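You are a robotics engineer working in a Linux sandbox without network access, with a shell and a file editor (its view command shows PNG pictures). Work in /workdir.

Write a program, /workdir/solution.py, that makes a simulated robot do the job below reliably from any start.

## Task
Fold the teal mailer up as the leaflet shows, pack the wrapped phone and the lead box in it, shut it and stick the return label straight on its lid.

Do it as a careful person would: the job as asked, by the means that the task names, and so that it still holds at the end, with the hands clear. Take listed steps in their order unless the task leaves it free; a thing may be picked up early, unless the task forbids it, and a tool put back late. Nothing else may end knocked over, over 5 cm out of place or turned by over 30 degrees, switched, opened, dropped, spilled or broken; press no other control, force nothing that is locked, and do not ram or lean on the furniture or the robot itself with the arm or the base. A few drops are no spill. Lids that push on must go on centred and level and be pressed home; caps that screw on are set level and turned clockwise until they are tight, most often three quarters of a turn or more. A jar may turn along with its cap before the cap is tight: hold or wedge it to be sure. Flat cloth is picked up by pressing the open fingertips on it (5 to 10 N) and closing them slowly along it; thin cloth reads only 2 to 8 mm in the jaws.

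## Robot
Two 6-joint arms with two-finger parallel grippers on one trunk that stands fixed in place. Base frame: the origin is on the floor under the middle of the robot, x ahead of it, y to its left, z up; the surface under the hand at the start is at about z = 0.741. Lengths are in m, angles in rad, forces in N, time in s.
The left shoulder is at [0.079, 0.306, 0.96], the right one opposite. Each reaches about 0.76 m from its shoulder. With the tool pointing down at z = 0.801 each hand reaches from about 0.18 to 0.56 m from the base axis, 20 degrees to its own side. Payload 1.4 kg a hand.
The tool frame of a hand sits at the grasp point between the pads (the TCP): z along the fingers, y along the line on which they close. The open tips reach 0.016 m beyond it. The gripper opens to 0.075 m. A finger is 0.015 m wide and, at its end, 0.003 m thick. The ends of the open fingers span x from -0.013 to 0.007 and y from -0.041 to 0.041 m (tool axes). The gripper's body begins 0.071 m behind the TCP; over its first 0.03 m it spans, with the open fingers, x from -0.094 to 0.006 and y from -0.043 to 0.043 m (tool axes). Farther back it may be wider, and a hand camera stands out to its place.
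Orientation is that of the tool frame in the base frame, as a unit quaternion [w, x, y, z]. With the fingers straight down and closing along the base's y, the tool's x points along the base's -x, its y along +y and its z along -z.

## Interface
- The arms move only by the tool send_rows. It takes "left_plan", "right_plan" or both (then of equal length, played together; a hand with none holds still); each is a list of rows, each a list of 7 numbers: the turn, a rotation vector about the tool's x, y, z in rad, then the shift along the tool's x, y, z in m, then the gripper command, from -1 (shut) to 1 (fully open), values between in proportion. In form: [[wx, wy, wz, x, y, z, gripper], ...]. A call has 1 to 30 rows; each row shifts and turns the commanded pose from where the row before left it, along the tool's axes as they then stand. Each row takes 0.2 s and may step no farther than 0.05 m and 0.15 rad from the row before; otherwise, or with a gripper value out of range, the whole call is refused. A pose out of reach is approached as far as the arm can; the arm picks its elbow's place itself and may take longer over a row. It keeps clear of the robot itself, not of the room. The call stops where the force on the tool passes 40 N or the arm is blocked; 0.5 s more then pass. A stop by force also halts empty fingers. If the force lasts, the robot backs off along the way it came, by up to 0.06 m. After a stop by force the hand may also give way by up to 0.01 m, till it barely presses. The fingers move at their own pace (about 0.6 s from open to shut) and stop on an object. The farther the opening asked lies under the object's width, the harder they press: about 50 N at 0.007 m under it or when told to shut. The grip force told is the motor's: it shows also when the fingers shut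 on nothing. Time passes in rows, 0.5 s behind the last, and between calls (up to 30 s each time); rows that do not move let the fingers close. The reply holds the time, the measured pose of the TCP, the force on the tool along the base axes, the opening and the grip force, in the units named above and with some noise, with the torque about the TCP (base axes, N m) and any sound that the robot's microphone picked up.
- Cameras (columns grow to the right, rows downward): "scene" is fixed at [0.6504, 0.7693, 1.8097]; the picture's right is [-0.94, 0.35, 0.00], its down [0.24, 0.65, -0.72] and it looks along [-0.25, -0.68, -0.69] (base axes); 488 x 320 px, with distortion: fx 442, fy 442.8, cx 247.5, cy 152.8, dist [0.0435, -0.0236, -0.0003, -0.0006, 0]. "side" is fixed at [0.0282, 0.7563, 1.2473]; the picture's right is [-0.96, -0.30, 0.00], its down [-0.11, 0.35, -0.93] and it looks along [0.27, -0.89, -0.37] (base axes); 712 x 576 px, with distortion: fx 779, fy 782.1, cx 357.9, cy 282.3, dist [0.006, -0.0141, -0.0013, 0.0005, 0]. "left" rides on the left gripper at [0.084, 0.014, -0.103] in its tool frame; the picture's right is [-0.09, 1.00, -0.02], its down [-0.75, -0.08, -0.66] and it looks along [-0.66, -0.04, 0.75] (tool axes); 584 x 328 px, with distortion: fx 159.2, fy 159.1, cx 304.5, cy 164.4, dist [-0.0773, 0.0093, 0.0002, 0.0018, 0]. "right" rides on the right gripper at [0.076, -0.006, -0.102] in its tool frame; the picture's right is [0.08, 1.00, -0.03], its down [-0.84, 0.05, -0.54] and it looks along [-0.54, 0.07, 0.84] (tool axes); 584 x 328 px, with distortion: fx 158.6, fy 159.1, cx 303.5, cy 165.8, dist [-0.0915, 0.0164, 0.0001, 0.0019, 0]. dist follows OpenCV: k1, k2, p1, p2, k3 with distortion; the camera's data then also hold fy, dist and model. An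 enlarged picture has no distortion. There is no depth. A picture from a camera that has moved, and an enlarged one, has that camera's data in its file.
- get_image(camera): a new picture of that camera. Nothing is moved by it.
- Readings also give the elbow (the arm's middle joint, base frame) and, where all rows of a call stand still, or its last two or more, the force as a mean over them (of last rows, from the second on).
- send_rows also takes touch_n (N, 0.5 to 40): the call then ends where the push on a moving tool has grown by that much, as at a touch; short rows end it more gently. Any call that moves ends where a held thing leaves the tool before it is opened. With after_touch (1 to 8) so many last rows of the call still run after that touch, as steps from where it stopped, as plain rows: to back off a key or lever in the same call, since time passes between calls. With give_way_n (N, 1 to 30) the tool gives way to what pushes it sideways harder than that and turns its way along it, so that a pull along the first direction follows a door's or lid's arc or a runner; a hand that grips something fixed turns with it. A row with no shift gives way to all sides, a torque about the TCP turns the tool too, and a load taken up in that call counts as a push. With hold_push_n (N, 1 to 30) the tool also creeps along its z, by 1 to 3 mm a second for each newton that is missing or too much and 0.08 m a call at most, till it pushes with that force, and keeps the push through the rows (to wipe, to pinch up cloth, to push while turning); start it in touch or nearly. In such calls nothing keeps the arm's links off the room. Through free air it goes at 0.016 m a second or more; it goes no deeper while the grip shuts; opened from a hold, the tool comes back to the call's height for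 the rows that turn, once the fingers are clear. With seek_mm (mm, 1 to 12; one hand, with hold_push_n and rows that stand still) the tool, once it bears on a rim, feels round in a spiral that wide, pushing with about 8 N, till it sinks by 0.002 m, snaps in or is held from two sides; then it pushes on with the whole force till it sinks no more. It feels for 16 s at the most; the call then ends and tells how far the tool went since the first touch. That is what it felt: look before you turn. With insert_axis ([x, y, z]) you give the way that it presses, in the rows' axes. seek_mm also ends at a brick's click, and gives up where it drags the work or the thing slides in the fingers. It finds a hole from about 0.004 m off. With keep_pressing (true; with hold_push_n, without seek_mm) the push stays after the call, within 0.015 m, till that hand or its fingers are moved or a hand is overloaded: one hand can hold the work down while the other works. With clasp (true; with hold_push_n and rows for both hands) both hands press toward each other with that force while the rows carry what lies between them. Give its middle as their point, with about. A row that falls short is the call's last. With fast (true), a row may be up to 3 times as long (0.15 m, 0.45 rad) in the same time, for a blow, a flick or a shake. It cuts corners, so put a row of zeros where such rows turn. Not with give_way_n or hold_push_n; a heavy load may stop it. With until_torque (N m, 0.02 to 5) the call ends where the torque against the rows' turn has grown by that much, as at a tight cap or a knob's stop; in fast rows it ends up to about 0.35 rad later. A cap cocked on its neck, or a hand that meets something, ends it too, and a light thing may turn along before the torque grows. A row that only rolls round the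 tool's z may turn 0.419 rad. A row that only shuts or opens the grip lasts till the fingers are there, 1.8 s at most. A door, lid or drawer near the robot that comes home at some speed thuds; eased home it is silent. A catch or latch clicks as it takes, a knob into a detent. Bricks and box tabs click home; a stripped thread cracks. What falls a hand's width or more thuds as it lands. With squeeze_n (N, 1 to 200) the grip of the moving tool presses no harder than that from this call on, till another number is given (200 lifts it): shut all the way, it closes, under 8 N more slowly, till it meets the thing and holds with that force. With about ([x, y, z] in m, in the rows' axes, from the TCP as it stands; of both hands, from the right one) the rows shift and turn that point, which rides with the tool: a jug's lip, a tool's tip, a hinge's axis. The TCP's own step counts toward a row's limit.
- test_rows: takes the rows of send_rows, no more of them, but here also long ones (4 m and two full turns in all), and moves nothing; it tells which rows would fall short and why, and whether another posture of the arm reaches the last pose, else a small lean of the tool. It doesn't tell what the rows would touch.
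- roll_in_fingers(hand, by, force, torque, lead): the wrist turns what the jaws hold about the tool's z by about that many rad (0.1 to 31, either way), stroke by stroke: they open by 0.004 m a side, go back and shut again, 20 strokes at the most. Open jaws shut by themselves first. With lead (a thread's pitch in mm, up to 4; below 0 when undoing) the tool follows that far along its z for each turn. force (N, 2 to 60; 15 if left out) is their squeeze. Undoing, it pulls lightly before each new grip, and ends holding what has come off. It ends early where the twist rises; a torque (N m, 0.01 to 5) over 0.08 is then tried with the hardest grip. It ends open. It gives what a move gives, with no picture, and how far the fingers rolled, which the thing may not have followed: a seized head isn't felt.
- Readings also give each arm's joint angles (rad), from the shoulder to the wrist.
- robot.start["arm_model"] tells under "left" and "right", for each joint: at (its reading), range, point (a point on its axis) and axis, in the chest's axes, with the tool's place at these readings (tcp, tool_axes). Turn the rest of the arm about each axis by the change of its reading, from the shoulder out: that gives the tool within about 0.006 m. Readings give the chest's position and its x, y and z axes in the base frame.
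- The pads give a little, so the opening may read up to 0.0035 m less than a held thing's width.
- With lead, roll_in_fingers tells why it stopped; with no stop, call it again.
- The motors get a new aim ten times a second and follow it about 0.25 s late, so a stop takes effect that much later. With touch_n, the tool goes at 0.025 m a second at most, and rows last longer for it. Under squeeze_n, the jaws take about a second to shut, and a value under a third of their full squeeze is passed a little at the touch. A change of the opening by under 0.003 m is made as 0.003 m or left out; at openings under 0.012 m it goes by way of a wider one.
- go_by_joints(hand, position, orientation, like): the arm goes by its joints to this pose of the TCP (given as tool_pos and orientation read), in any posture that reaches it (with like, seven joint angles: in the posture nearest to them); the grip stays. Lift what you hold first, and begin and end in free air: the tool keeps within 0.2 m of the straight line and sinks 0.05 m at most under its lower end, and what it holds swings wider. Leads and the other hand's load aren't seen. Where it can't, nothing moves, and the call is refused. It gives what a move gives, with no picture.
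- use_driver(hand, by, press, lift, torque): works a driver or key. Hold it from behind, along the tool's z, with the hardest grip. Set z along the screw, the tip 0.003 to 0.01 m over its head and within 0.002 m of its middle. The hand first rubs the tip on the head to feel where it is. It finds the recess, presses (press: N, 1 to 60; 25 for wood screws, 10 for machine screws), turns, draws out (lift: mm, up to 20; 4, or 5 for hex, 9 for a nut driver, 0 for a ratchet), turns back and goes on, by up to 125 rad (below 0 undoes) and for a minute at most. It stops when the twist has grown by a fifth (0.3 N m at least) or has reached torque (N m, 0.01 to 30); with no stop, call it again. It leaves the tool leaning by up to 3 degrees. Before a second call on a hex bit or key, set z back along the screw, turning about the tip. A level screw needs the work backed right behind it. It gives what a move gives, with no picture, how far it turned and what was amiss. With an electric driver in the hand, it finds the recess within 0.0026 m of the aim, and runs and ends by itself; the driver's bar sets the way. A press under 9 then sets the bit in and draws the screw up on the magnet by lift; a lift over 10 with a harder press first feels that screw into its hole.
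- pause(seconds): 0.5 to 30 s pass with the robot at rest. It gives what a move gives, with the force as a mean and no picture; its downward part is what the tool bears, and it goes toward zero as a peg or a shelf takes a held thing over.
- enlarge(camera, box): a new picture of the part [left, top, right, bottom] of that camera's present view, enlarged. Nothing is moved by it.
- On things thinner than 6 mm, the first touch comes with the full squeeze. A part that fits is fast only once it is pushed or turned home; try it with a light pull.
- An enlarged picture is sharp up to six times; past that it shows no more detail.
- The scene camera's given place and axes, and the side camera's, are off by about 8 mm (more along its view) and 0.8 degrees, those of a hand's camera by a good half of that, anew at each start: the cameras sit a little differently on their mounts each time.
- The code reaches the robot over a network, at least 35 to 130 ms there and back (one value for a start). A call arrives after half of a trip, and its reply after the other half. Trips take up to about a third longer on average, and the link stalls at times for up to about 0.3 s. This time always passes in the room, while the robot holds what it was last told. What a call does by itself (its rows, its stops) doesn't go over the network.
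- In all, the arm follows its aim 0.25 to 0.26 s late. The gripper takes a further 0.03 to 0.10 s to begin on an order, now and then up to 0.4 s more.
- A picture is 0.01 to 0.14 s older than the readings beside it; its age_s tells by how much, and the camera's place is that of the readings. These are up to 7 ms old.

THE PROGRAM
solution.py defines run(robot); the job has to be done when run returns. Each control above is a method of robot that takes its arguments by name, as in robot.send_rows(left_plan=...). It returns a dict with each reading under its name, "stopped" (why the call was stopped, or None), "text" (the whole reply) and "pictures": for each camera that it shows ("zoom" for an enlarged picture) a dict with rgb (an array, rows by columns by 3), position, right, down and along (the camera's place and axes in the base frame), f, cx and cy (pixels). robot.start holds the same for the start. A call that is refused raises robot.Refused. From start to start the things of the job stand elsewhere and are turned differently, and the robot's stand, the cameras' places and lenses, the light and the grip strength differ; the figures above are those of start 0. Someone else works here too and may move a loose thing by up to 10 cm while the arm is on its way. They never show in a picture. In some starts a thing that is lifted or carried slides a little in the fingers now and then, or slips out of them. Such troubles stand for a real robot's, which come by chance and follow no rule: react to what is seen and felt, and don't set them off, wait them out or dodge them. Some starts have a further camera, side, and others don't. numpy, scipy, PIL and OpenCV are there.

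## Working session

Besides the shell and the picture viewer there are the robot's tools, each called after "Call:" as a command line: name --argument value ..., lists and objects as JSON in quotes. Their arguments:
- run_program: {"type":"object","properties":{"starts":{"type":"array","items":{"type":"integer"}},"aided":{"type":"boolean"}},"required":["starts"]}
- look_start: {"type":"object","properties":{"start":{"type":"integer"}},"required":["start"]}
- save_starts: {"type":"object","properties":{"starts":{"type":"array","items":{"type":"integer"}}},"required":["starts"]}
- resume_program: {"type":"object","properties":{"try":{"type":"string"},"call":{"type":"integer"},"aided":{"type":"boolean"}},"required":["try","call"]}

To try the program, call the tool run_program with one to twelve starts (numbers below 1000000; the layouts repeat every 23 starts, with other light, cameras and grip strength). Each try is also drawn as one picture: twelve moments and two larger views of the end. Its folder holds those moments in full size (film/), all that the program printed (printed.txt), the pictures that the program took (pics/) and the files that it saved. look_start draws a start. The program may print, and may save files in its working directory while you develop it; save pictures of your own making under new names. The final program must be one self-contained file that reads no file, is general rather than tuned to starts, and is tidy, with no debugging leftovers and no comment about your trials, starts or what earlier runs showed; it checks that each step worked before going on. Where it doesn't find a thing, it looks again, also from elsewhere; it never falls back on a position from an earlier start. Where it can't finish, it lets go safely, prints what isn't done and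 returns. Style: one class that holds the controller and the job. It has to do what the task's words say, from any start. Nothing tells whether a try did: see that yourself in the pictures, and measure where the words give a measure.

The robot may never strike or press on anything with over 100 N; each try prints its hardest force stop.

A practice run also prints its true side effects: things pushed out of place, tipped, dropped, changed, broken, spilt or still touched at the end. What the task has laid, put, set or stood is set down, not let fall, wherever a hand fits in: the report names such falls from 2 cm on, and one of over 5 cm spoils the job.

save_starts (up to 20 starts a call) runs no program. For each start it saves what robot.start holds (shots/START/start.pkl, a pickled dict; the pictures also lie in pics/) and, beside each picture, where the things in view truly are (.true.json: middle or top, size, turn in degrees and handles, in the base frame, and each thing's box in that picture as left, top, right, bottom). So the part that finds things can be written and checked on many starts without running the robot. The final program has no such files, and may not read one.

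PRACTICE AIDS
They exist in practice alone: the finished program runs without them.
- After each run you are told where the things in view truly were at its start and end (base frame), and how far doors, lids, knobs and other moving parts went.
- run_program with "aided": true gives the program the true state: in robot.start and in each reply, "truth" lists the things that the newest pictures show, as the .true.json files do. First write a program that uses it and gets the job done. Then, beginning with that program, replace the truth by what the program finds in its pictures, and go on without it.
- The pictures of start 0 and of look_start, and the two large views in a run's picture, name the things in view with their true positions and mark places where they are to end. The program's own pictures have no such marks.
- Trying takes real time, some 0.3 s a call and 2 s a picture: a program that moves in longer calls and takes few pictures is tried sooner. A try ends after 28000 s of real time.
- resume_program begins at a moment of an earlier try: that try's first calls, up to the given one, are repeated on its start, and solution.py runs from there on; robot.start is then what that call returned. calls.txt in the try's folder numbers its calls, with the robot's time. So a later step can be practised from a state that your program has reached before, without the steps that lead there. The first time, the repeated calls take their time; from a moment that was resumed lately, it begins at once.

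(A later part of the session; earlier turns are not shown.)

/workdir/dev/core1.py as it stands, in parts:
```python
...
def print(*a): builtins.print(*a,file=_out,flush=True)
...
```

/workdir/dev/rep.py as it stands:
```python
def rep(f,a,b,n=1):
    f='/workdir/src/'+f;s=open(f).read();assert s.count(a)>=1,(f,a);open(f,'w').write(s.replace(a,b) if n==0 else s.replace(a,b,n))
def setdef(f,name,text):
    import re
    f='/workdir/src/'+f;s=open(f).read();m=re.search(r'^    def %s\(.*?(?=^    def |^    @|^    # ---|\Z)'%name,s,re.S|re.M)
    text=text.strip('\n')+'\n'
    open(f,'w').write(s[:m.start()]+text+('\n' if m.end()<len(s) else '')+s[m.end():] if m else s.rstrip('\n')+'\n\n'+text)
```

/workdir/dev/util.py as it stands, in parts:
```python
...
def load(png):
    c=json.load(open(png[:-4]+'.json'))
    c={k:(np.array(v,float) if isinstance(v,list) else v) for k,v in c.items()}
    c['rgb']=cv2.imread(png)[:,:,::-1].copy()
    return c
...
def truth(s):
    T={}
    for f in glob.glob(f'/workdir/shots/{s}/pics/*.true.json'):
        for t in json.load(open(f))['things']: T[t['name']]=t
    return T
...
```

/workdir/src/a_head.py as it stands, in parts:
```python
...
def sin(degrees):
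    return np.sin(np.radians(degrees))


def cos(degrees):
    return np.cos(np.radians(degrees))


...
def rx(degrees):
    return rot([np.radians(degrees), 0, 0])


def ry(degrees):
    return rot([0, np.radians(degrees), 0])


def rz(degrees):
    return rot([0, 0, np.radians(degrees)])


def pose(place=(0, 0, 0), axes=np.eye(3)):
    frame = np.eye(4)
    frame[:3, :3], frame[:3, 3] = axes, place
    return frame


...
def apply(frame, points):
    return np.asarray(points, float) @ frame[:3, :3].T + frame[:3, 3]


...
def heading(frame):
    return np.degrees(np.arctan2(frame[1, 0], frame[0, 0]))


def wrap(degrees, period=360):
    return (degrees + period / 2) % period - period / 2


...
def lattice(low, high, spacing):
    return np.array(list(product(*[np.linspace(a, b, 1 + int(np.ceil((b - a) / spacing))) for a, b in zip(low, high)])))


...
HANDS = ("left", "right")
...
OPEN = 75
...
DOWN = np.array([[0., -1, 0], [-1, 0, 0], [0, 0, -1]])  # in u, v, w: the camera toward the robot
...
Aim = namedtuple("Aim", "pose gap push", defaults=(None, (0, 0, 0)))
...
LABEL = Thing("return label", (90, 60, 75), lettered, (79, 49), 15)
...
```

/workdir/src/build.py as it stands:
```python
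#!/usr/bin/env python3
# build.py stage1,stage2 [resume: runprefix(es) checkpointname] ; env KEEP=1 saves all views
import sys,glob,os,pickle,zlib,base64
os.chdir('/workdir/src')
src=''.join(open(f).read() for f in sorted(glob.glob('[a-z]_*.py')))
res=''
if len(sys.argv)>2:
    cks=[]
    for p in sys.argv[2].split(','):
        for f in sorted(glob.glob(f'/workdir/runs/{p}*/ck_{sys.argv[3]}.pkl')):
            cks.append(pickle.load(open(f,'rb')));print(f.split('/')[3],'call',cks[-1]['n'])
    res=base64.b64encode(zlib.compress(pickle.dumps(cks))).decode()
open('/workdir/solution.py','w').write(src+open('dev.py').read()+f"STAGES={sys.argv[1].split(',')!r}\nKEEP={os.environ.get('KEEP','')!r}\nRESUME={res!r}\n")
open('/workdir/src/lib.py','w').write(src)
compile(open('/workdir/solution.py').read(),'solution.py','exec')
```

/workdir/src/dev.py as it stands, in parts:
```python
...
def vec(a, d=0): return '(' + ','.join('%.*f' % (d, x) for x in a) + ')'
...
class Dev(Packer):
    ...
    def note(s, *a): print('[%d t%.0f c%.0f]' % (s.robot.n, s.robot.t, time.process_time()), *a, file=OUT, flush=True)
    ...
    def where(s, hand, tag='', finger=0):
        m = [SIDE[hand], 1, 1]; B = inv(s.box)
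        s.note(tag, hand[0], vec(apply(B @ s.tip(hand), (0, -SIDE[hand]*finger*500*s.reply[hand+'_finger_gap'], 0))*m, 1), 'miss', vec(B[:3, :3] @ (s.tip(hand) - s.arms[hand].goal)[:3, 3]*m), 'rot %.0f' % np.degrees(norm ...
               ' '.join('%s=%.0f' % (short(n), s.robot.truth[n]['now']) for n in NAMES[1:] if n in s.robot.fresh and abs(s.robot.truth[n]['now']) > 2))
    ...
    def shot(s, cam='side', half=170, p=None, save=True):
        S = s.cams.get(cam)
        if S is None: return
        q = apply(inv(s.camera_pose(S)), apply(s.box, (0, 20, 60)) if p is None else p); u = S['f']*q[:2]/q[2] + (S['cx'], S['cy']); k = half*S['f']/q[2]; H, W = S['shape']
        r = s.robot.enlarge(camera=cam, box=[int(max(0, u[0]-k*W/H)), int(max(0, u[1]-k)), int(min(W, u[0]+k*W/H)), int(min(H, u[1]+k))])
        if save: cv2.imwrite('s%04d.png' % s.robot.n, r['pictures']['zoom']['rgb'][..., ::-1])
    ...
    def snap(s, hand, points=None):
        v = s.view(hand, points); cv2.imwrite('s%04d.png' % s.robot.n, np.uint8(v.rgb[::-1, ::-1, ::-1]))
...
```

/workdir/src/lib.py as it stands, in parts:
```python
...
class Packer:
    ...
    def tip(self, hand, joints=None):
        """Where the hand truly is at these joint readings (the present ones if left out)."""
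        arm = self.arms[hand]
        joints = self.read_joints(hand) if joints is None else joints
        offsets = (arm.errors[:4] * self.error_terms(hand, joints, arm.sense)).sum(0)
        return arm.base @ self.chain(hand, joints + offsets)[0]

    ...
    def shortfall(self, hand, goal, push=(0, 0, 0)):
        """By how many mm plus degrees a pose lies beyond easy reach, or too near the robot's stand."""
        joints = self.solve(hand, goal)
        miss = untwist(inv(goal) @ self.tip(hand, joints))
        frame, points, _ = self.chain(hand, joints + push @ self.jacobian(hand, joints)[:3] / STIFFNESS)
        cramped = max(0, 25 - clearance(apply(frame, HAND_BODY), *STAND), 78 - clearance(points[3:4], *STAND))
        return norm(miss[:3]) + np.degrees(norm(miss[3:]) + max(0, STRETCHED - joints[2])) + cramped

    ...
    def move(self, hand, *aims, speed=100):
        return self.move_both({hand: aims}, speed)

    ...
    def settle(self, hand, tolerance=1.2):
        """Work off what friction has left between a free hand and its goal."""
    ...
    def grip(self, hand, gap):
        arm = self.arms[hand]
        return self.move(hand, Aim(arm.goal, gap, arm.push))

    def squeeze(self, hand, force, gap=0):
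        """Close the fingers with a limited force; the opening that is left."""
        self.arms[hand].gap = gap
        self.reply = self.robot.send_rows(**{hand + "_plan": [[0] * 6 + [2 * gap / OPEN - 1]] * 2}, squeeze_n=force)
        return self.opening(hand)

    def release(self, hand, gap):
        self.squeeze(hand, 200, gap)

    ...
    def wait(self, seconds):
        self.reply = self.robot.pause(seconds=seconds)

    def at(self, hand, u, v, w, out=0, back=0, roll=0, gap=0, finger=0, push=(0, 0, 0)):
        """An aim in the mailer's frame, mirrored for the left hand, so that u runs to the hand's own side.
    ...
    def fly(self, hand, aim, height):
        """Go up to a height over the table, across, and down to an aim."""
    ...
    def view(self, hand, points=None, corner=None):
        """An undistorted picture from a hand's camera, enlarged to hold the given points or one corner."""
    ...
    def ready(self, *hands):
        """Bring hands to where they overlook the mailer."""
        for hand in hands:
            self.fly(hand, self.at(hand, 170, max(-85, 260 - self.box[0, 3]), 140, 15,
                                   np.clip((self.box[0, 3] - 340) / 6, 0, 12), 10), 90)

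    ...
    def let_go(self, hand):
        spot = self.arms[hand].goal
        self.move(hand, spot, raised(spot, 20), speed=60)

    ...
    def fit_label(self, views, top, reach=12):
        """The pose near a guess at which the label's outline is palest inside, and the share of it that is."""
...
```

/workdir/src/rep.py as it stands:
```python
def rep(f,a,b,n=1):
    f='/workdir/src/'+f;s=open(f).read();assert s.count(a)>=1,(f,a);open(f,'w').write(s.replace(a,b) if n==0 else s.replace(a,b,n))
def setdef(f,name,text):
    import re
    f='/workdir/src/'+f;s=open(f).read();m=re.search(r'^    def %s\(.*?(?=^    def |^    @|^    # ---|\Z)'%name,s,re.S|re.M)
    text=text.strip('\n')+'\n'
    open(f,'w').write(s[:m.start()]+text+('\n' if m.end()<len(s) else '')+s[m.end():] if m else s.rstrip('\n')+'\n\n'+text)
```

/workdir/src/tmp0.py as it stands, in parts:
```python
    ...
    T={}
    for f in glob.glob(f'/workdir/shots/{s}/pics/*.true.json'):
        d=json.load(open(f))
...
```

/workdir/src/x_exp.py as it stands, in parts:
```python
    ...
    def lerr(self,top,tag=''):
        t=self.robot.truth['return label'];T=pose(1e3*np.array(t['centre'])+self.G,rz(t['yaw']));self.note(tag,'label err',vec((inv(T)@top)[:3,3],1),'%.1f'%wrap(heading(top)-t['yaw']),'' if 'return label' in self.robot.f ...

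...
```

View /workdir/view/a.png

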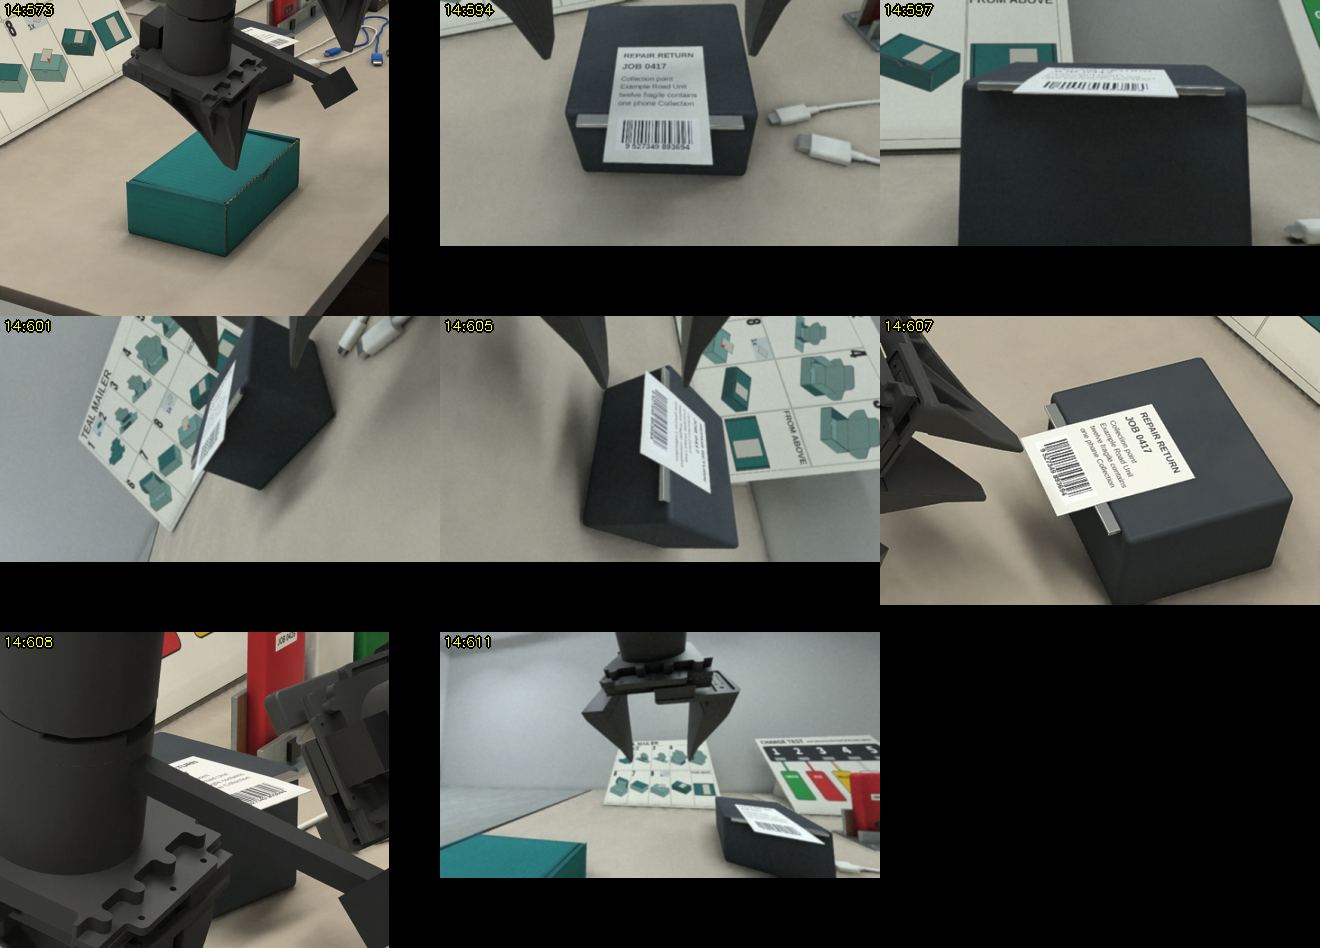

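```bash
cd /workdir/src; python3 - <<'E'
from rep import *
setdef('x_exp.py','t2','''
    def t2(self):
        hand='right';top=self.places[LABEL];top=pose(top[:3,3],rz(wrap(heading(top),180)-90))
        self.snap(hand,np.array([(740,-200,760),(800,-330,860)]))
        self.fly(hand,Aim(top@pose((0,-50,90),rx(10)@DOWN),OPEN),160)
        pts=apply(top,lattice((-50,-60,-20),(50,60,0),200))
        top,sh=self.fit_label([self.view(hand,pts)],top);self.lerr(top,'%.2f'%sh);self.label=top
        opts=[(round(max(self.shortfall(hand,top@pose((0,v,0),rx(90-p)@ry(sw)@rz(90)@DOWN)) for v in (-32,-60))),p,abs(sw),sw) for p in (0,10,20,30,40) for sw in (0,-15,15)]
        _,p,_,sw=min(opts);self.note(min(opts))
        R=rx(90-p)@ry(sw)@rz(90)@DOWN;self.sw=sw
        g=lambda v,w,gap=None:Aim(top@pose((0,v,w),R),gap)
        self.move(hand,g(-70,70,30),g(-60,5,30));self.settle(hand)
        self.move(hand,g(-33,0,30),speed=30);self.settle(hand);self.where(hand)
        self.shot('scene',70,top[:3,3])
        self.grip(hand,13);self.note(self.squeeze(hand,15));self.wait(.5);self.where(hand)
        self.shot('scene',70,top[:3,3]);self.note(self.robot.truth['return label'])
        for v,w in ((-40,10),(-60,30),(-100,50),(-130,60)):
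            self.move(hand,g(v,w),speed=25);self.where(hand)
            self.shot('scene',80,self.tip(hand)[:3,3]+(30,0,0));self.note(self.robot.truth['return label'])
        self.shot('side',80,self.tip(hand)[:3,3]+(30,0,0))
        self.snap(hand,apply(self.tip(hand),lattice((-40,-40,-20),(40,40,80),200)))
''')
E
./build.py t2 085 t1
```

```text
085_start14 call 612
```

Call:
resume_program --try "085_start14" --call 612 --aided true

```text
start 14: the program ran to its end; ended at 975 s after 24 calls; force stops 0; side effects: return label is still touched; picture: runs/086_start14/film.png
truly, at the start (base frame, m): teal mailer middle [0.36, -0.04, 0.737], turned -100.0 degrees; wrapped phone middle [0.601, 0.161, 0.744], turned -140.0 degrees; teal mailer inside top [0.364, -0.041, 0.738], turned -100.0 degrees; lead box middle [0.392, 0.243, 0.745], turned -154.0 degrees; return label middle [0.521, -0.296, 0.811], turned -110.0 degrees; teal mailer left front ear middle [0.297, 0.085, 0.737], turned to -0.0 degrees (shut 90.0, open 0.0); teal mailer right outer wall middle [0.339, -0.159, 0.737], turned to -0.0 degrees (shut 90.0, open 0.0); teal mailer right front ear middle [0.258, -0.137, 0.737], turned to -0.0 degrees (shut 90.0, open 0.0); teal mailer left wall top middle [0.386, 0.109, 0.737], turned to 0.0 degrees (shut 90.0, open 0.0); teal mailer right wall top middle [0.334, -0.189, 0.737], turned to 0.0 degrees (shut 90.0, open 0.0); teal mailer left outer wall middle [0.381, 0.078, 0.737], turned to -0.0 degrees (shut 90.0, open 0.0); teal mailer left inner wall middle [0.391, 0.139, 0.737], turned to 0.0 degrees (shut 90.0, open 0.0); teal mailer front wall middle [0.277, -0.026, 0.737], turned to 0.0 degrees (shut 90.0, open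 0.0); teal mailer right inner wall middle [0.329, -0.22, 0.737], turned to 0.0 degrees (shut 90.0, open 0.0); teal mailer right back ear middle [0.423, -0.166, 0.737], turned to 0.0 degrees (shut 90.0, open 0.0); teal mailer back wall middle [0.444, -0.055, 0.737], turned to -0.0 degrees (shut 90.0, open 0.0)
truly, at the end (base frame, m): return label middle [0.427, -0.263, 0.858], turned -110.0 degrees; teal mailer left wall top middle [0.444, 0.152, 0.795], turned to 87.6 degrees (shut 90.0, open 0.0); teal mailer left outer wall middle [0.444, 0.155, 0.766], turned to 89.5 degrees (shut 90.0, open 0.0); teal mailer left lid wing middle [0.443, 0.146, 0.771], turned to 89.8 degrees (shut 90.0, open 0.0); teal mailer left inner wall middle [0.444, 0.149, 0.766], turned to 91.7 degrees (shut 90.0, open 0.0); label feeder middle [0.557, -0.309, 0.773], turned -110.0 degrees; teal mailer front wall middle [0.381, 0.068, 0.765], turned to 89.3 degrees (shut 90.0, open 0.0); teal mailer lid middle [0.437, 0.064, 0.792], turned to 91.5 degrees (shut 90.0, open 0.0); teal mailer right wall top middle [0.43, -0.025, 0.795], turned to 88.6 degrees (shut 90.0, open 0.0); white wide plug middle [0.49, -0.41, 0.74], turned 144.0 degrees; teal mailer right outer wall middle [0.43, -0.027, 0.766], turned to 89.6 degrees (shut 90.0, open 0.0); teal mailer right inner wall middle [0.43, -0.022, 0.766], turned to 91.5 degrees (shut 90.0, open 0.0); white small plug middle [0.523, -0.402, 0.74], turned 175.0 degrees; blue wide plug middle [0.4, -0.471, 0.74], turned -164.0 degrees; green wide plug middle [0.334, -0.469, 0.74], turned -168.0 degrees; blue small plug middle [0.474, -0.48, 0.74], turned 156.0 degrees
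truly, parts that move: teal mailer left front ear turns from 90 (shut) to 0 (open) degrees: -0 at the start, -0 to -0 on the way, -0 at the end; teal mailer right outer wall turns from 90 (shut) to 0 (open) degrees: -0 at the start, -0 to 89.6 on the way, 89.6 at the end; teal mailer right front ear turns from 90 (shut) to 0 (open) degrees: -0 at the start, -0 to -0 on the way, -0 at the end; teal mailer left wall top turns from 90 (shut) to 0 (open) degrees: 0 at the start, 0 to 87.6 on the way, 87.6 at the end; teal mailer right wall top turns from 90 (shut) to 0 (open) degrees: 0 at the start, 0 to 88.6 on the way, 88.6 at the end; teal mailer left outer wall turns from 90 (shut) to 0 (open) degrees: -0 at the start, -0 to 89.5 on the way, 89.5 at the end; teal mailer left inner wall turns from 90 (shut) to 0 (open) degrees: 0 at the start, 0 to 91.7 on the way, 91.7 at the end; teal mailer front wall turns from 90 (shut) to 0 (open) degrees: 0 at the start, 0 to 89.3 on the way, 89.3 at the end
```

```bash
cd /workdir; rm -f view/a.png; dev/L 30 3 440
```

```text
# 086_start14
[615 t950 c1] 0.99 label err (-2.3,-0.9,0.2) -0.1
[615 t950 c1] (0, 10, 15, -15)
[620 t961 c1]  r (340.6,82.7,73.0) miss (0,-0,-1) rot 1 F (-0,-1,-2) gap 29.6 fw=89 l=92 lW=90 low=90 lwt=88 liw=92 row=90 rwt=89 riw=92
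[623 t964 c1] 0.3
[624 t965 c1]  r (340.6,84.0,79.9) miss (0,1,6) rot 1 F (1,-2,-1) gap 0.3 fw=89 l=92 lW=90 low=90 lwt=88 liw=92 row=90 rwt=89 riw=92
[625 t965 c1] {'name': 'return label', 'centre': [0.522, -0.296, 0.814], 'size': [0.06, 0.09, 0.0], 'yaw': -110.0, 'tilt': 1, 'foot_top_z': [0.811, 0.817]}
[626 t966 c1]  r (340.0,74.4,82.5) miss (2,-2,-2) rot 0 F (0,1,-3) gap 0.3 fw=89 l=92 lW=90 low=90 lwt=88 liw=92 row=90 rwt=89 riw=92
[627 t966 c1] {'name': 'return label', 'centre': [0.512, -0.295, 0.815], 'size': [0.06, 0.09, 0.0], 'yaw': -110.0, 'tilt': 5, 'foot_top_z': [0.811, 0.819]}
[628 t968 c1]  r (333.2,54.3,102.6) miss (-0,-3,-2) rot 0 F (0,2,-2) gap 0.3 fw=89 l=92 lW=90 low=90 lwt=88 liw=92 row=90 rwt=89 riw=92
[629 t968 c1] {'name': 'return label', 'centre': [0.491, -0.287, 0.826], 'size': [0.06, 0.09, 0.0], 'yaw': -110.0, 'tilt': 19, 'foot_top_z': [0.813, 0.84]}
[630 t971 c1]  r (323.1,15.9,122.2) miss (0,-2,-2) rot 0 F (0,1,-4) gap 0.3 fw=89 l=92 lW=90 low=90 lwt=88 liw=92 row=90 rwt=89 riw=92
[631 t971 c1] {'name': 'return label', 'centre': [0.454, -0.273, 0.847], 'size': [0.06, 0.09, 0.0], 'yaw': -110.0, 'tilt': 19, 'foot_top_z': [0.834, 0.861]}
[632 t974 c1]  r (315.6,-11.7,133.2) miss (1,-1,-1) rot 0 F (-0,1,-2) gap 0.3 fw=89 l=92 lW=90 low=90 lwt=88 liw=92 row=90 rwt=89 riw=92
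[633 t974 c1] {'name': 'return label', 'centre': [0.427, -0.263, 0.858], 'size': [0.06, 0.09, 0.0], 'yaw': -110.0, 'tilt': 19, 'foot_top_z': [0.845, 0.872]}
[636 t975 c1] == checkpoint t2 call 636
```

View /workdir/view/a.png

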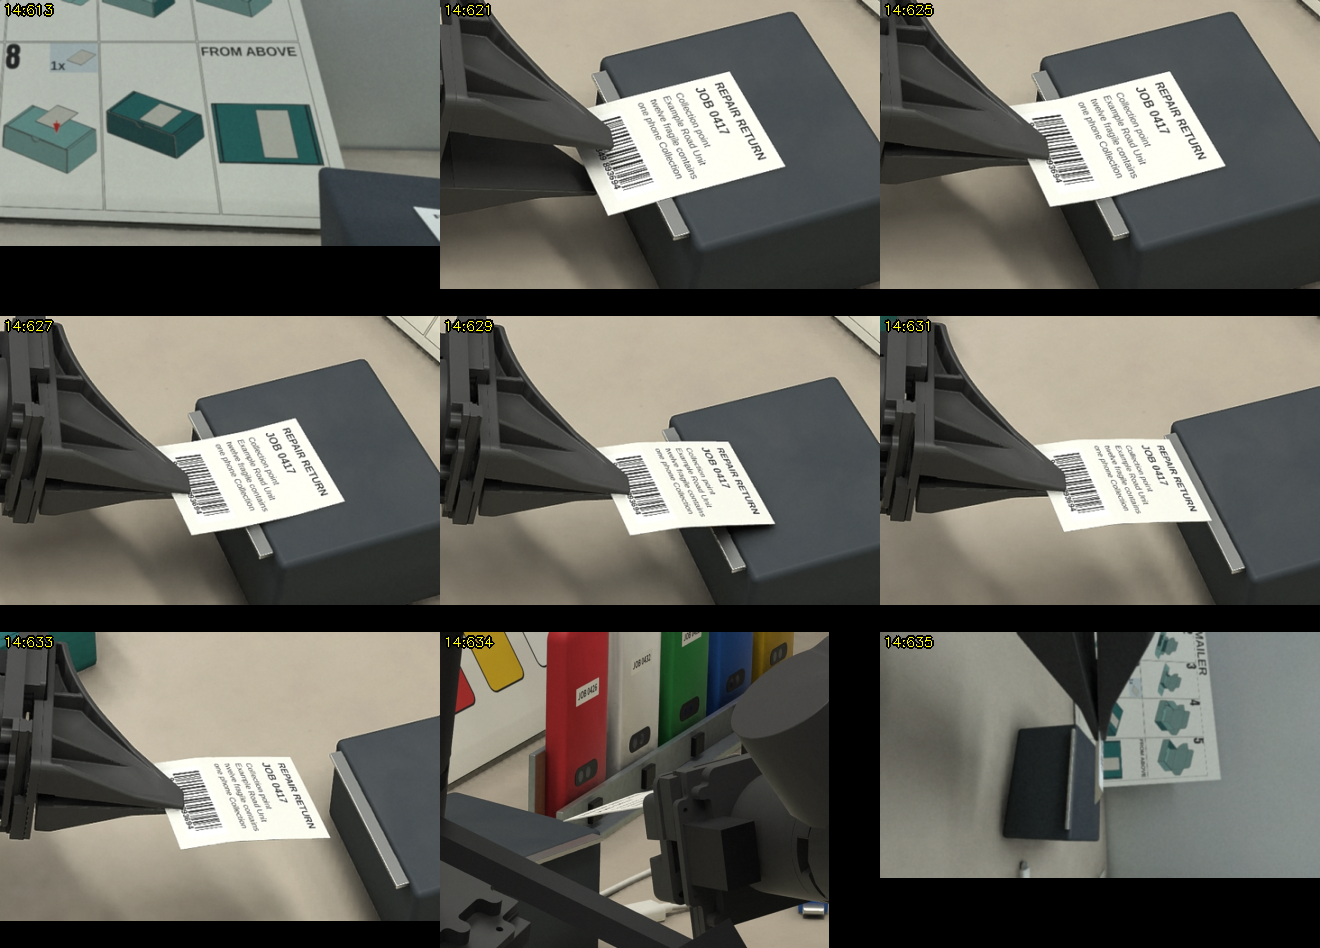

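```bash
cd /workdir; python3 - <<'E'
import cv2,numpy as np,json,glob,os
im=cv2.imread('runs/086_start14/s0613.png');print(im.shape)
k=im.shape[1]/440
c=im[int(85*k):int(180*k),int(195*k):int(335*k)];c=cv2.resize(c,(700,475),interpolation=cv2.INTER_CUBIC)
tiles=[]
for s in range(24):
  for cam in ('scene','side'):
    f=f'shots/{s}/pics/000_{cam}.true.json'
    if not os.path.exists(f): continue
    d=json.load(open(f));d=d if isinstance(d,list) else d['things']
    for t in d:
        if t['name']=='mailer leaflet':
            C=json.load(open(f.replace('.true','')));img=cv2.imread(f.replace('.true.json','.png'))
            tiles.append((s,cam,t,C,img))
print(len(tiles),tiles[0][2],tiles[0][3].keys())
cv2.imwrite('view/a.png',c)
E
```

```text
(327, 584, 3)Traceback (most recent call last):
  File "<stdin>", line 15, in <module>
IndexError: list index out of range
```

View /workdir/view/a.png

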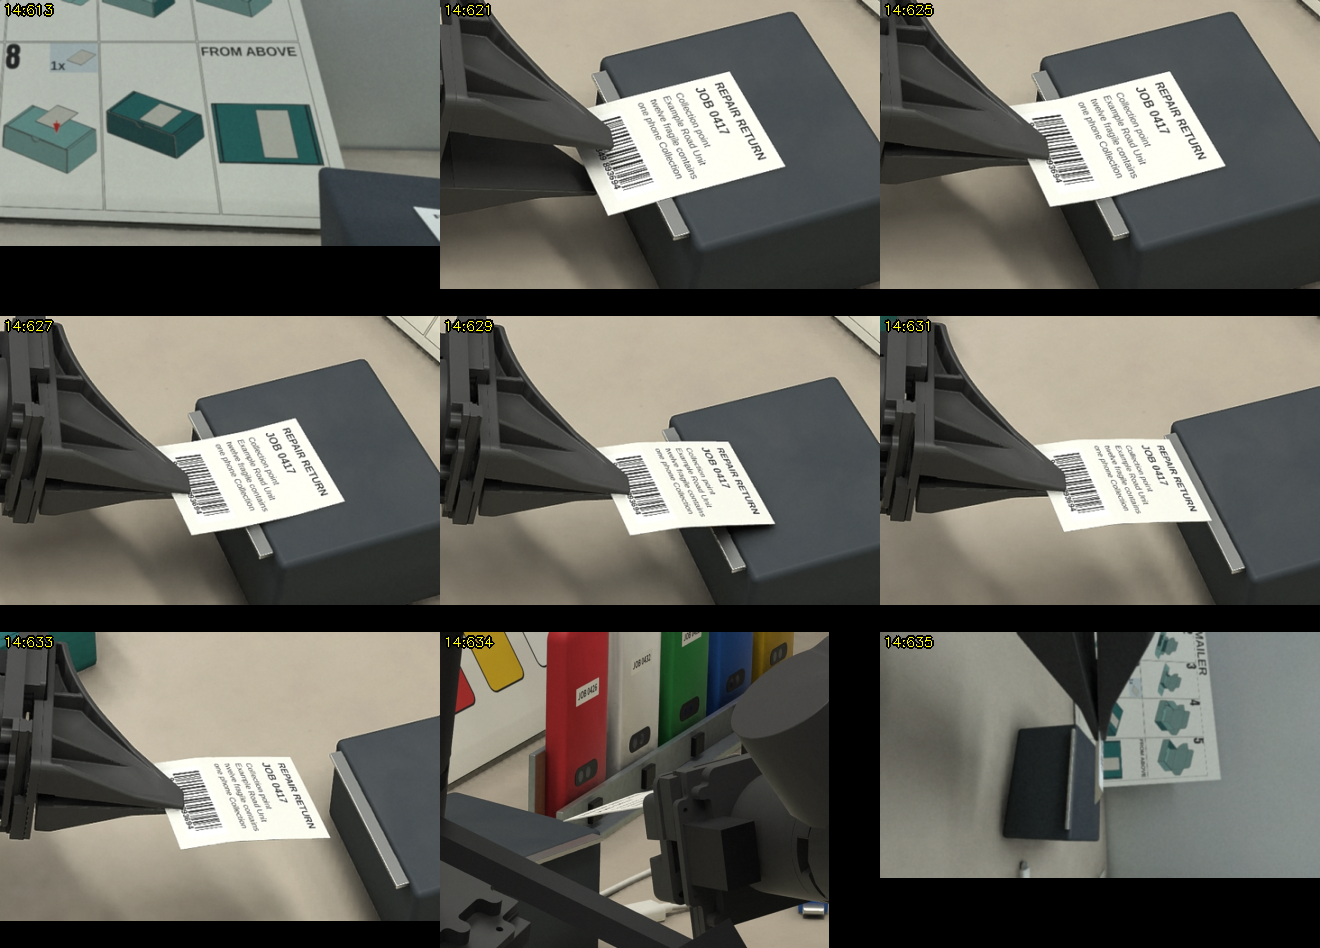

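```bash
cd /workdir; python3 - <<'E'
import cv2,numpy as np,json,glob,os
im=cv2.imread('runs/086_start14/s0613.png')
k=im.shape[1]/440
c=im[int(85*k):int(180*k),int(195*k):int(335*k)];c=cv2.resize(c,(440,300),interpolation=cv2.INTER_CUBIC)
T=[c]
for s in (0,3,4,5,9,13,19,21):
    d=sorted(glob.glob(f'runs/*_start{s}/film/*'))
    i=cv2.imread(d[0]);print(s,d[0],i.shape);T.append(cv2.resize(i,(440,300),interpolation=cv2.INTER_AREA))
cv2.imwrite('view/a.png',np.vstack([np.hstack(T[i:i+3]) for i in (0,3,6)]))
E
```

```text
0 runs/023_start0/film/00_0s.png (400, 640, 3)
3 runs/021_start3/film/00_0s.png (400, 640, 3)
4 runs/005_start4/film/00_0s.png (400, 640, 3)
5 runs/030_start5/film/00_0s.png (400, 640, 3)
9 runs/030_start9/film/00_0s.png (400, 640, 3)
13 runs/006_start13/film/00_0s.png (400, 640, 3)
19 runs/030_start19/film/00_0s.png (400, 640, 3)
21 runs/030_start21/film/00_0s.png (400, 640, 3)
```

View /workdir/view/a.png

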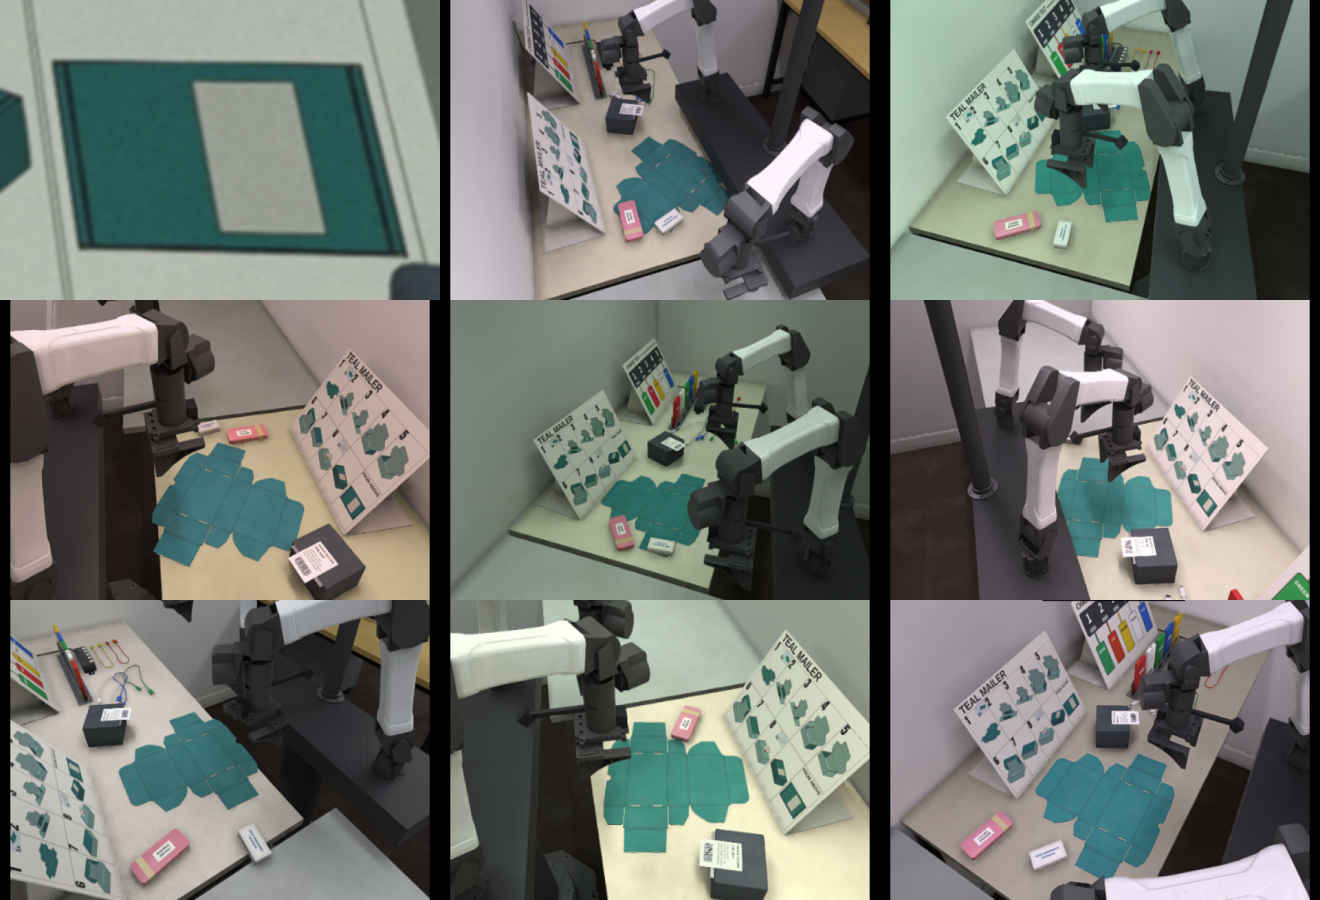

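```bash
cd /workdir; dev/T <<'E'
H=cv2.getPerspectiveTransform(np.float32([(55,61),(361,65),(405,256),(80,247)]),np.float32([(-91.5,57),(91.5,57),(91.5,-57),(-91.5,-57)]))
print(cv2.perspectiveTransform(np.float32([[(192,81),(293,83),(326,235),(220,232)]]),H))
j=job('086','t2')
for X,Y in ((435,65),(435,0),(470,0),(400,65)):
  j.box=pose((X,Y,j.box[2,3]),rz(-90))
  for sw in (-15,0,15,30):
    print(X,Y,sw,[round(max(j.shortfall('right',j.box@pose((20,-33,w),rx(90-p)@ry(sw)@rz(90)@DOWN)) for w in (64,120))) for p in (0,10,15,20,25,30,40)])
E
```

```text
[[[-10.4  45.4]
  [ 49.3  45. ]
  [ 50.1 -46.2]
  [ -9.6 -46.1]]]
435 65 -15 [9, 0, 0, 0, 0, 0, 0]
435 65 0 [27, 20, 3, 0, 0, 0, 0]
435 65 15 [39, 31, 20, 2, 0, 0, 0]
435 65 30 [42, 31, 24, 11, 0, 0, 0]
435 0 -15 [14, 0, 0, 0, 0, 0, 0]
435 0 0 [34, 26, 11, 0, 0, 0, 0]
435 0 15 [47, 38, 27, 9, 0, 0, 0]
435 0 30 [47, 33, 26, 18, 0, 0, 0]
470 0 -15 [0, 0, 0, 0, 0, 0, 0]
470 0 0 [4, 0, 0, 0, 0, 0, 0]
470 0 15 [17, 8, 1, 0, 0, 0, 0]
470 0 30 [20, 8, 2, 0, 0, 0, 0]
400 65 -15 [40, 0, 0, 0, 0, 0, 0]
400 65 0 [57, 44, 20, 5, 0, 0, 0]
400 65 15 [68, 60, 41, 18, 0, 0, 0]
400 65 30 [72, 59, 50, 31, 11, 0, 0]
```

```bash
cd /workdir/src; python3 - <<'E'
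from rep import *
setdef('x_exp.py','t3','''
    def lab(self,tag,cam='side'):
        self.shot(cam,55,apply(self.box,(20,-10,65)));t=self.robot.truth['return label'];m=self.robot.truth['lid']
        self.note(tag,'label',vec(apply(inv(self.box),1e3*np.array(t['centre'])+self.G)),'%.0f'%(t['yaw']-heading(self.box)),'tilt',t['tilt'],t['foot_top_z'],'lid',vec(apply(inv(self.box),1e3*np.array(m['centre'])+self.G)),m['now'])

    def t3(self):
        hand='right'
        def g(v,w,p=20,gap=0):
            return Aim(self.box@pose((20,v,w+gap/2),rx(90-p)@ry(self.sw)@rz(90)@DOWN),gap)
        self.fly(hand,g(45-68,56+38+15),140);self.settle(hand);self.lab('over')
        self.snap('left',apply(self.box,lattice((-20,-50,56),(60,50,110),200)))
        for a in (25,12,3):
            self.move(hand,g(45-78*cos(a),56+78*sin(a)),speed=15);self.lab(a);self.robot.fresh=set();self.where(hand)
        for v in (25,0):
            self.move('left',self.at('left',-20,v,75,25,0,90))
            self.move('left',self.at('left',-20,v,57,25,0,90),self.at('left',-20,v,57,25,0,90,push=(0,0,-4)),speed=25);self.lab('press');self.robot.fresh=set();self.where('left')
            if v: self.let_go('left')
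        self.move(hand,g(-33,64));self.release(hand,13);self.lab('open')
        for v in (-40,-50,-75):
            self.move(hand,g(v,61,20,13),speed=15);self.lab(v);self.robot.fresh=set();self.where(hand)
        self.let_go('left');self.ready(*HANDS);self.lab('end');self.lab('end','scene')
''')
E
./build.py t3 086 t2
```

```text
086_start14 call 636
```

Call:
resume_program --try "086_start14" --call 636 --aided true

```text
start 14: the program ran to its end; ended at 1021 s after 38 calls; force stops 0; side effects: none; picture: runs/087_start14/film.png
truly, at the start (base frame, m): teal mailer middle [0.36, -0.04, 0.737], turned -100.0 degrees; wrapped phone middle [0.601, 0.161, 0.744], turned -140.0 degrees; teal mailer inside top [0.364, -0.041, 0.738], turned -100.0 degrees; lead box middle [0.392, 0.243, 0.745], turned -154.0 degrees; return label middle [0.521, -0.296, 0.811], turned -110.0 degrees; teal mailer left front ear middle [0.297, 0.085, 0.737], turned to -0.0 degrees (shut 90.0, open 0.0); teal mailer right outer wall middle [0.339, -0.159, 0.737], turned to -0.0 degrees (shut 90.0, open 0.0); teal mailer right front ear middle [0.258, -0.137, 0.737], turned to -0.0 degrees (shut 90.0, open 0.0); teal mailer left wall top middle [0.386, 0.109, 0.737], turned to 0.0 degrees (shut 90.0, open 0.0); teal mailer right wall top middle [0.334, -0.189, 0.737], turned to 0.0 degrees (shut 90.0, open 0.0); teal mailer left outer wall middle [0.381, 0.078, 0.737], turned to -0.0 degrees (shut 90.0, open 0.0); teal mailer left inner wall middle [0.391, 0.139, 0.737], turned to 0.0 degrees (shut 90.0, open 0.0); teal mailer front wall middle [0.277, -0.026, 0.737], turned to 0.0 degrees (shut 90.0, open 0.0); teal mailer right inner wall middle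 [0.329, -0.22, 0.737], turned to 0.0 degrees (shut 90.0, open 0.0); teal mailer right back ear middle [0.423, -0.166, 0.737], turned to 0.0 degrees (shut 90.0, open 0.0); teal mailer back wall middle [0.444, -0.055, 0.737], turned to -0.0 degrees (shut 90.0, open 0.0)
truly, at the end (base frame, m): return label middle [0.437, 0.043, 0.794], turned -95.0 degrees; teal mailer right wall top middle [0.428, -0.025, 0.795], turned to 88.6 degrees (shut 90.0, open 0.0); teal mailer left wall top middle [0.444, 0.152, 0.795], turned to 87.6 degrees (shut 90.0, open 0.0); teal mailer left front ear middle [0.412, 0.155, 0.764], turned to 89.5 degrees (shut 90.0, open 0.0); teal mailer right outer wall middle [0.428, -0.027, 0.766], turned to 89.6 degrees (shut 90.0, open 0.0); teal mailer left outer wall middle [0.444, 0.154, 0.766], turned to 89.5 degrees (shut 90.0, open 0.0); teal mailer right lid wing middle [0.428, -0.018, 0.771], turned to 91.8 degrees (shut 90.0, open 0.0); teal mailer left lid wing middle [0.443, 0.146, 0.771], turned to 89.8 degrees (shut 90.0, open 0.0); teal mailer right inner wall middle [0.428, -0.022, 0.766], turned to 91.4 degrees (shut 90.0, open 0.0); teal mailer left inner wall middle [0.444, 0.149, 0.766], turned to 91.7 degrees (shut 90.0, open 0.0); teal mailer front wall middle [0.38, 0.069, 0.765], turned to 89.4 degrees (shut 90.0, open 0.0); teal mailer lid middle [0.436, 0.064, 0.792], turned to 91.4 degrees (shut 90.0, open 0.0); teal mailer back wall middle [0.491, 0.059, 0.766], turned to 90.8 degrees (shut 90.0, open 0.0); label feeder middle [0.557, -0.309, 0.773], turned -110.0 degrees; white wide plug middle [0.49, -0.41, 0.74], turned 144.0 degrees; white small plug middle [0.523, -0.402, 0.74], turned 175.0 degrees
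truly, parts that move: teal mailer left front ear turns from 90 (shut) to 0 (open) degrees: -0 at the start, -0 to 89.5 on the way, 89.5 at the end; teal mailer right outer wall turns from 90 (shut) to 0 (open) degrees: -0 at the start, -0 to 89.6 on the way, 89.6 at the end; teal mailer right front ear turns from 90 (shut) to 0 (open) degrees: -0 at the start, -0 to -0 on the way, -0 at the end; teal mailer left wall top turns from 90 (shut) to 0 (open) degrees: 0 at the start, 0 to 87.6 on the way, 87.6 at the end; teal mailer right wall top turns from 90 (shut) to 0 (open) degrees: 0 at the start, 0 to 88.6 on the way, 88.6 at the end; teal mailer left outer wall turns from 90 (shut) to 0 (open) degrees: -0 at the start, -0 to 89.5 on the way, 89.5 at the end; teal mailer left inner wall turns from 90 (shut) to 0 (open) degrees: 0 at the start, 0 to 91.7 on the way, 91.7 at the end; teal mailer front wall turns from 90 (shut) to 0 (open) degrees: 0 at the start, 0 to 89.4 on the way, 89.4 at the end
```

```bash
cd /workdir; rm -f view/a.png; dev/L 30 4 330
```

```text
# 087_start14
[643 t983 c1] over label (23,6,91) 1 tilt 28 [0.808, 0.849] lid (-0,0,55) 91.5
[646 t985 c1] 25 label (24,6,74) 0 tilt 21 [0.795, 0.827] lid (-0,0,55) 91.5
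[646 t985 c1]  r (20.8,-26.2,87.6) miss (1,-1,-1) rot 1 F (3,-0,2) gap 0.3
[648 t988 c1] 12 label (20,4,68) 0 tilt 11 [0.795, 0.814] lid (-0,0,55) 91.5
[648 t988 c1]  r (17.2,-30.5,73.7) miss (-3,1,2) rot 1 F (3,-0,1) gap 0.3
[650 t990 c1] 3 label (21,3,61) 0 tilt 2 [0.793, 0.804] lid (1,0,55) 91.5
[650 t990 c1]  r (18.1,-31.6,63.7) miss (-2,1,4) rot 1 F (4,1,2) gap 0.3
[653 t996 c1] press label (21,3,61) 0 tilt 2 [0.793, 0.803] lid (1,-1,55) 91.4
[653 t996 c1]  l (-20.3,23.8,60.0) miss (-0,-1,3) rot 1 F (1,1,9) gap 0.0
[657 t1000 c1] press label (21,3,61) 0 tilt 2 [0.793, 0.803] lid (0,-1,55) 91.4
[657 t1000 c1]  l (-18.5,-0.2,59.6) miss (1,-0,3) rot 1 F (1,1,9) gap 0.0
[660 t1003 c1] open label (21,2,60) 0 tilt 2 [0.793, 0.802] lid (0,-1,55) 91.2
[662 t1004 c1] -40 label (21,2,59) 0 tilt 2 [0.793, 0.799] lid (0,-1,55) 91.3
[662 t1004 c1]  r (21.3,-38.7,67.6) miss (1,1,0) rot 2 F (-2,1,-1) gap 13.3
[664 t1006 c1] -50 label (21,2,58) 0 tilt 2 [0.793, 0.797] lid (0,-1,55) 91.3
[664 t1006 c1]  r (21.3,-48.7,70.1) miss (1,1,3) rot 2 F (4,0,1) gap 13.3
[666 t1008 c1] -75 label (21,2,58) 0 tilt 2 [0.793, 0.796] lid (0,-1,55) 91.4
[666 t1008 c1]  r (19.7,-73.9,71.9) miss (-0,1,4) rot 1 F (6,0,2) gap 13.3
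[672 t1020 c1] end label (21,2,57) 0 tilt 2 [0.793, 0.796] lid (0,-1,55) 91.4
[673 t1020 c1] end label (21,2,57) 0 tilt 2 [0.793, 0.796] lid (0,-1,55) 91.4
[674 t1021 c1] == checkpoint t3 call 674
```

View /workdir/view/a.png

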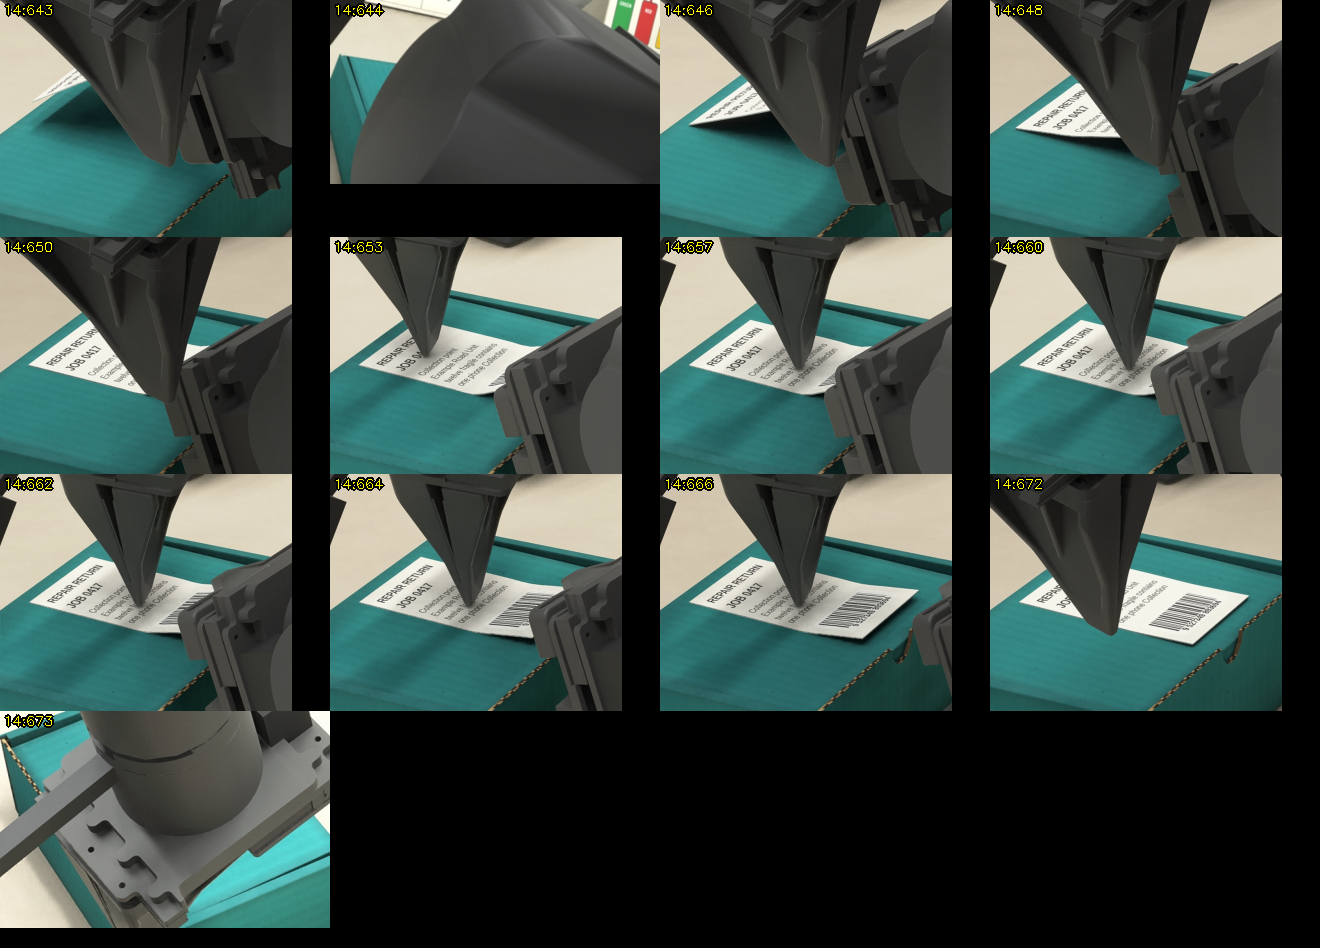

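```bash
cd /workdir; dev/T <<'E'
L=pickle.load(open('/workdir/dev/layouts.pkl','rb'))
j=job('086','t2')
for k,t in sorted(L.items(),key=lambda kv:kv[1]['return label']['centre'][0])[:9]:
    l=t['return label'];top=pose((1e3*l['centre'][0],1e3*l['centre'][1],1e3*l['centre'][2]),rz(l['yaw']))
    r=[]
    for roll in (90,-90):
      for sw in (-60,-45,-30,-15,0,15,30,45,60,75,90):
        p=next((p for p in range(0,60,5) if max(j.shortfall('right',top@pose((0,v,w),rx(90-p)@ry(sw)@rz(roll)@DOWN)) for v,w in ((-33,0),(-52,10)))<1),99)
        r.append(p)
    print(k,top[:2,3],l['yaw'],r[:11],r[11:])
print(j.arms['right'].limits)
E
```

```text
9 [ 339. -304.] -105.0 [25, 30, 30, 35, 45, 55, 55, 50, 99, 99, 99] [99, 99, 99, 99, 55, 55, 45, 30, 30, 25, 99]
0 [ 363. -404.] -117.0 [15, 5, 25, 30, 45, 50, 50, 40, 99, 0, 99] [5, 0, 99, 45, 50, 45, 25, 25, 20, 20, 99]
20 [ 376. -322.] -71.0 [30, 35, 55, 55, 50, 99, 0, 5, 99, 99, 99] [50, 55, 55, 45, 25, 25, 5, 15, 99, 99, 99]
15 [ 378. -382.] -110.0 [10, 5, 25, 30, 45, 50, 45, 55, 99, 5, 99] [0, 99, 99, 45, 50, 40, 25, 25, 20, 25, 99]
3 [ 403. -345.] -67.0 [40, 40, 50, 50, 99, 99, 5, 99, 99, 99, 99] [55, 55, 45, 25, 10, 5, 5, 25, 99, 99, 99]
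16 [ 457. -393.] -75.0 [25, 30, 30, 25, 20, 10, 99, 99, 99, 99, 99] [35, 30, 25, 20, 10, 5, 10, 25, 99, 99, 99]
2 [ 472. -371.] -109.0 [15, 0, 10, 15, 25, 25, 30, 25, 15, 99, 99] [99, 99, 15, 25, 25, 25, 20, 15, 5, 20, 99]
10 [ 481. -386.] -92.0 [5, 10, 20, 25, 25, 20, 15, 5, 99, 99, 99] [15, 20, 25, 25, 20, 15, 5, 5, 15, 99, 99]
18 [ 488. -373.] -86.0 [10, 15, 25, 25, 25, 20, 10, 99, 99, 99, 99] [20, 25, 25, 25, 20, 10, 5, 10, 35, 99, 99]
[[-2.6 -1.5  0.  -1.5  0.  -2.1]
 [ 3.   2.1  3.1  1.5  3.1  2.1]]
```

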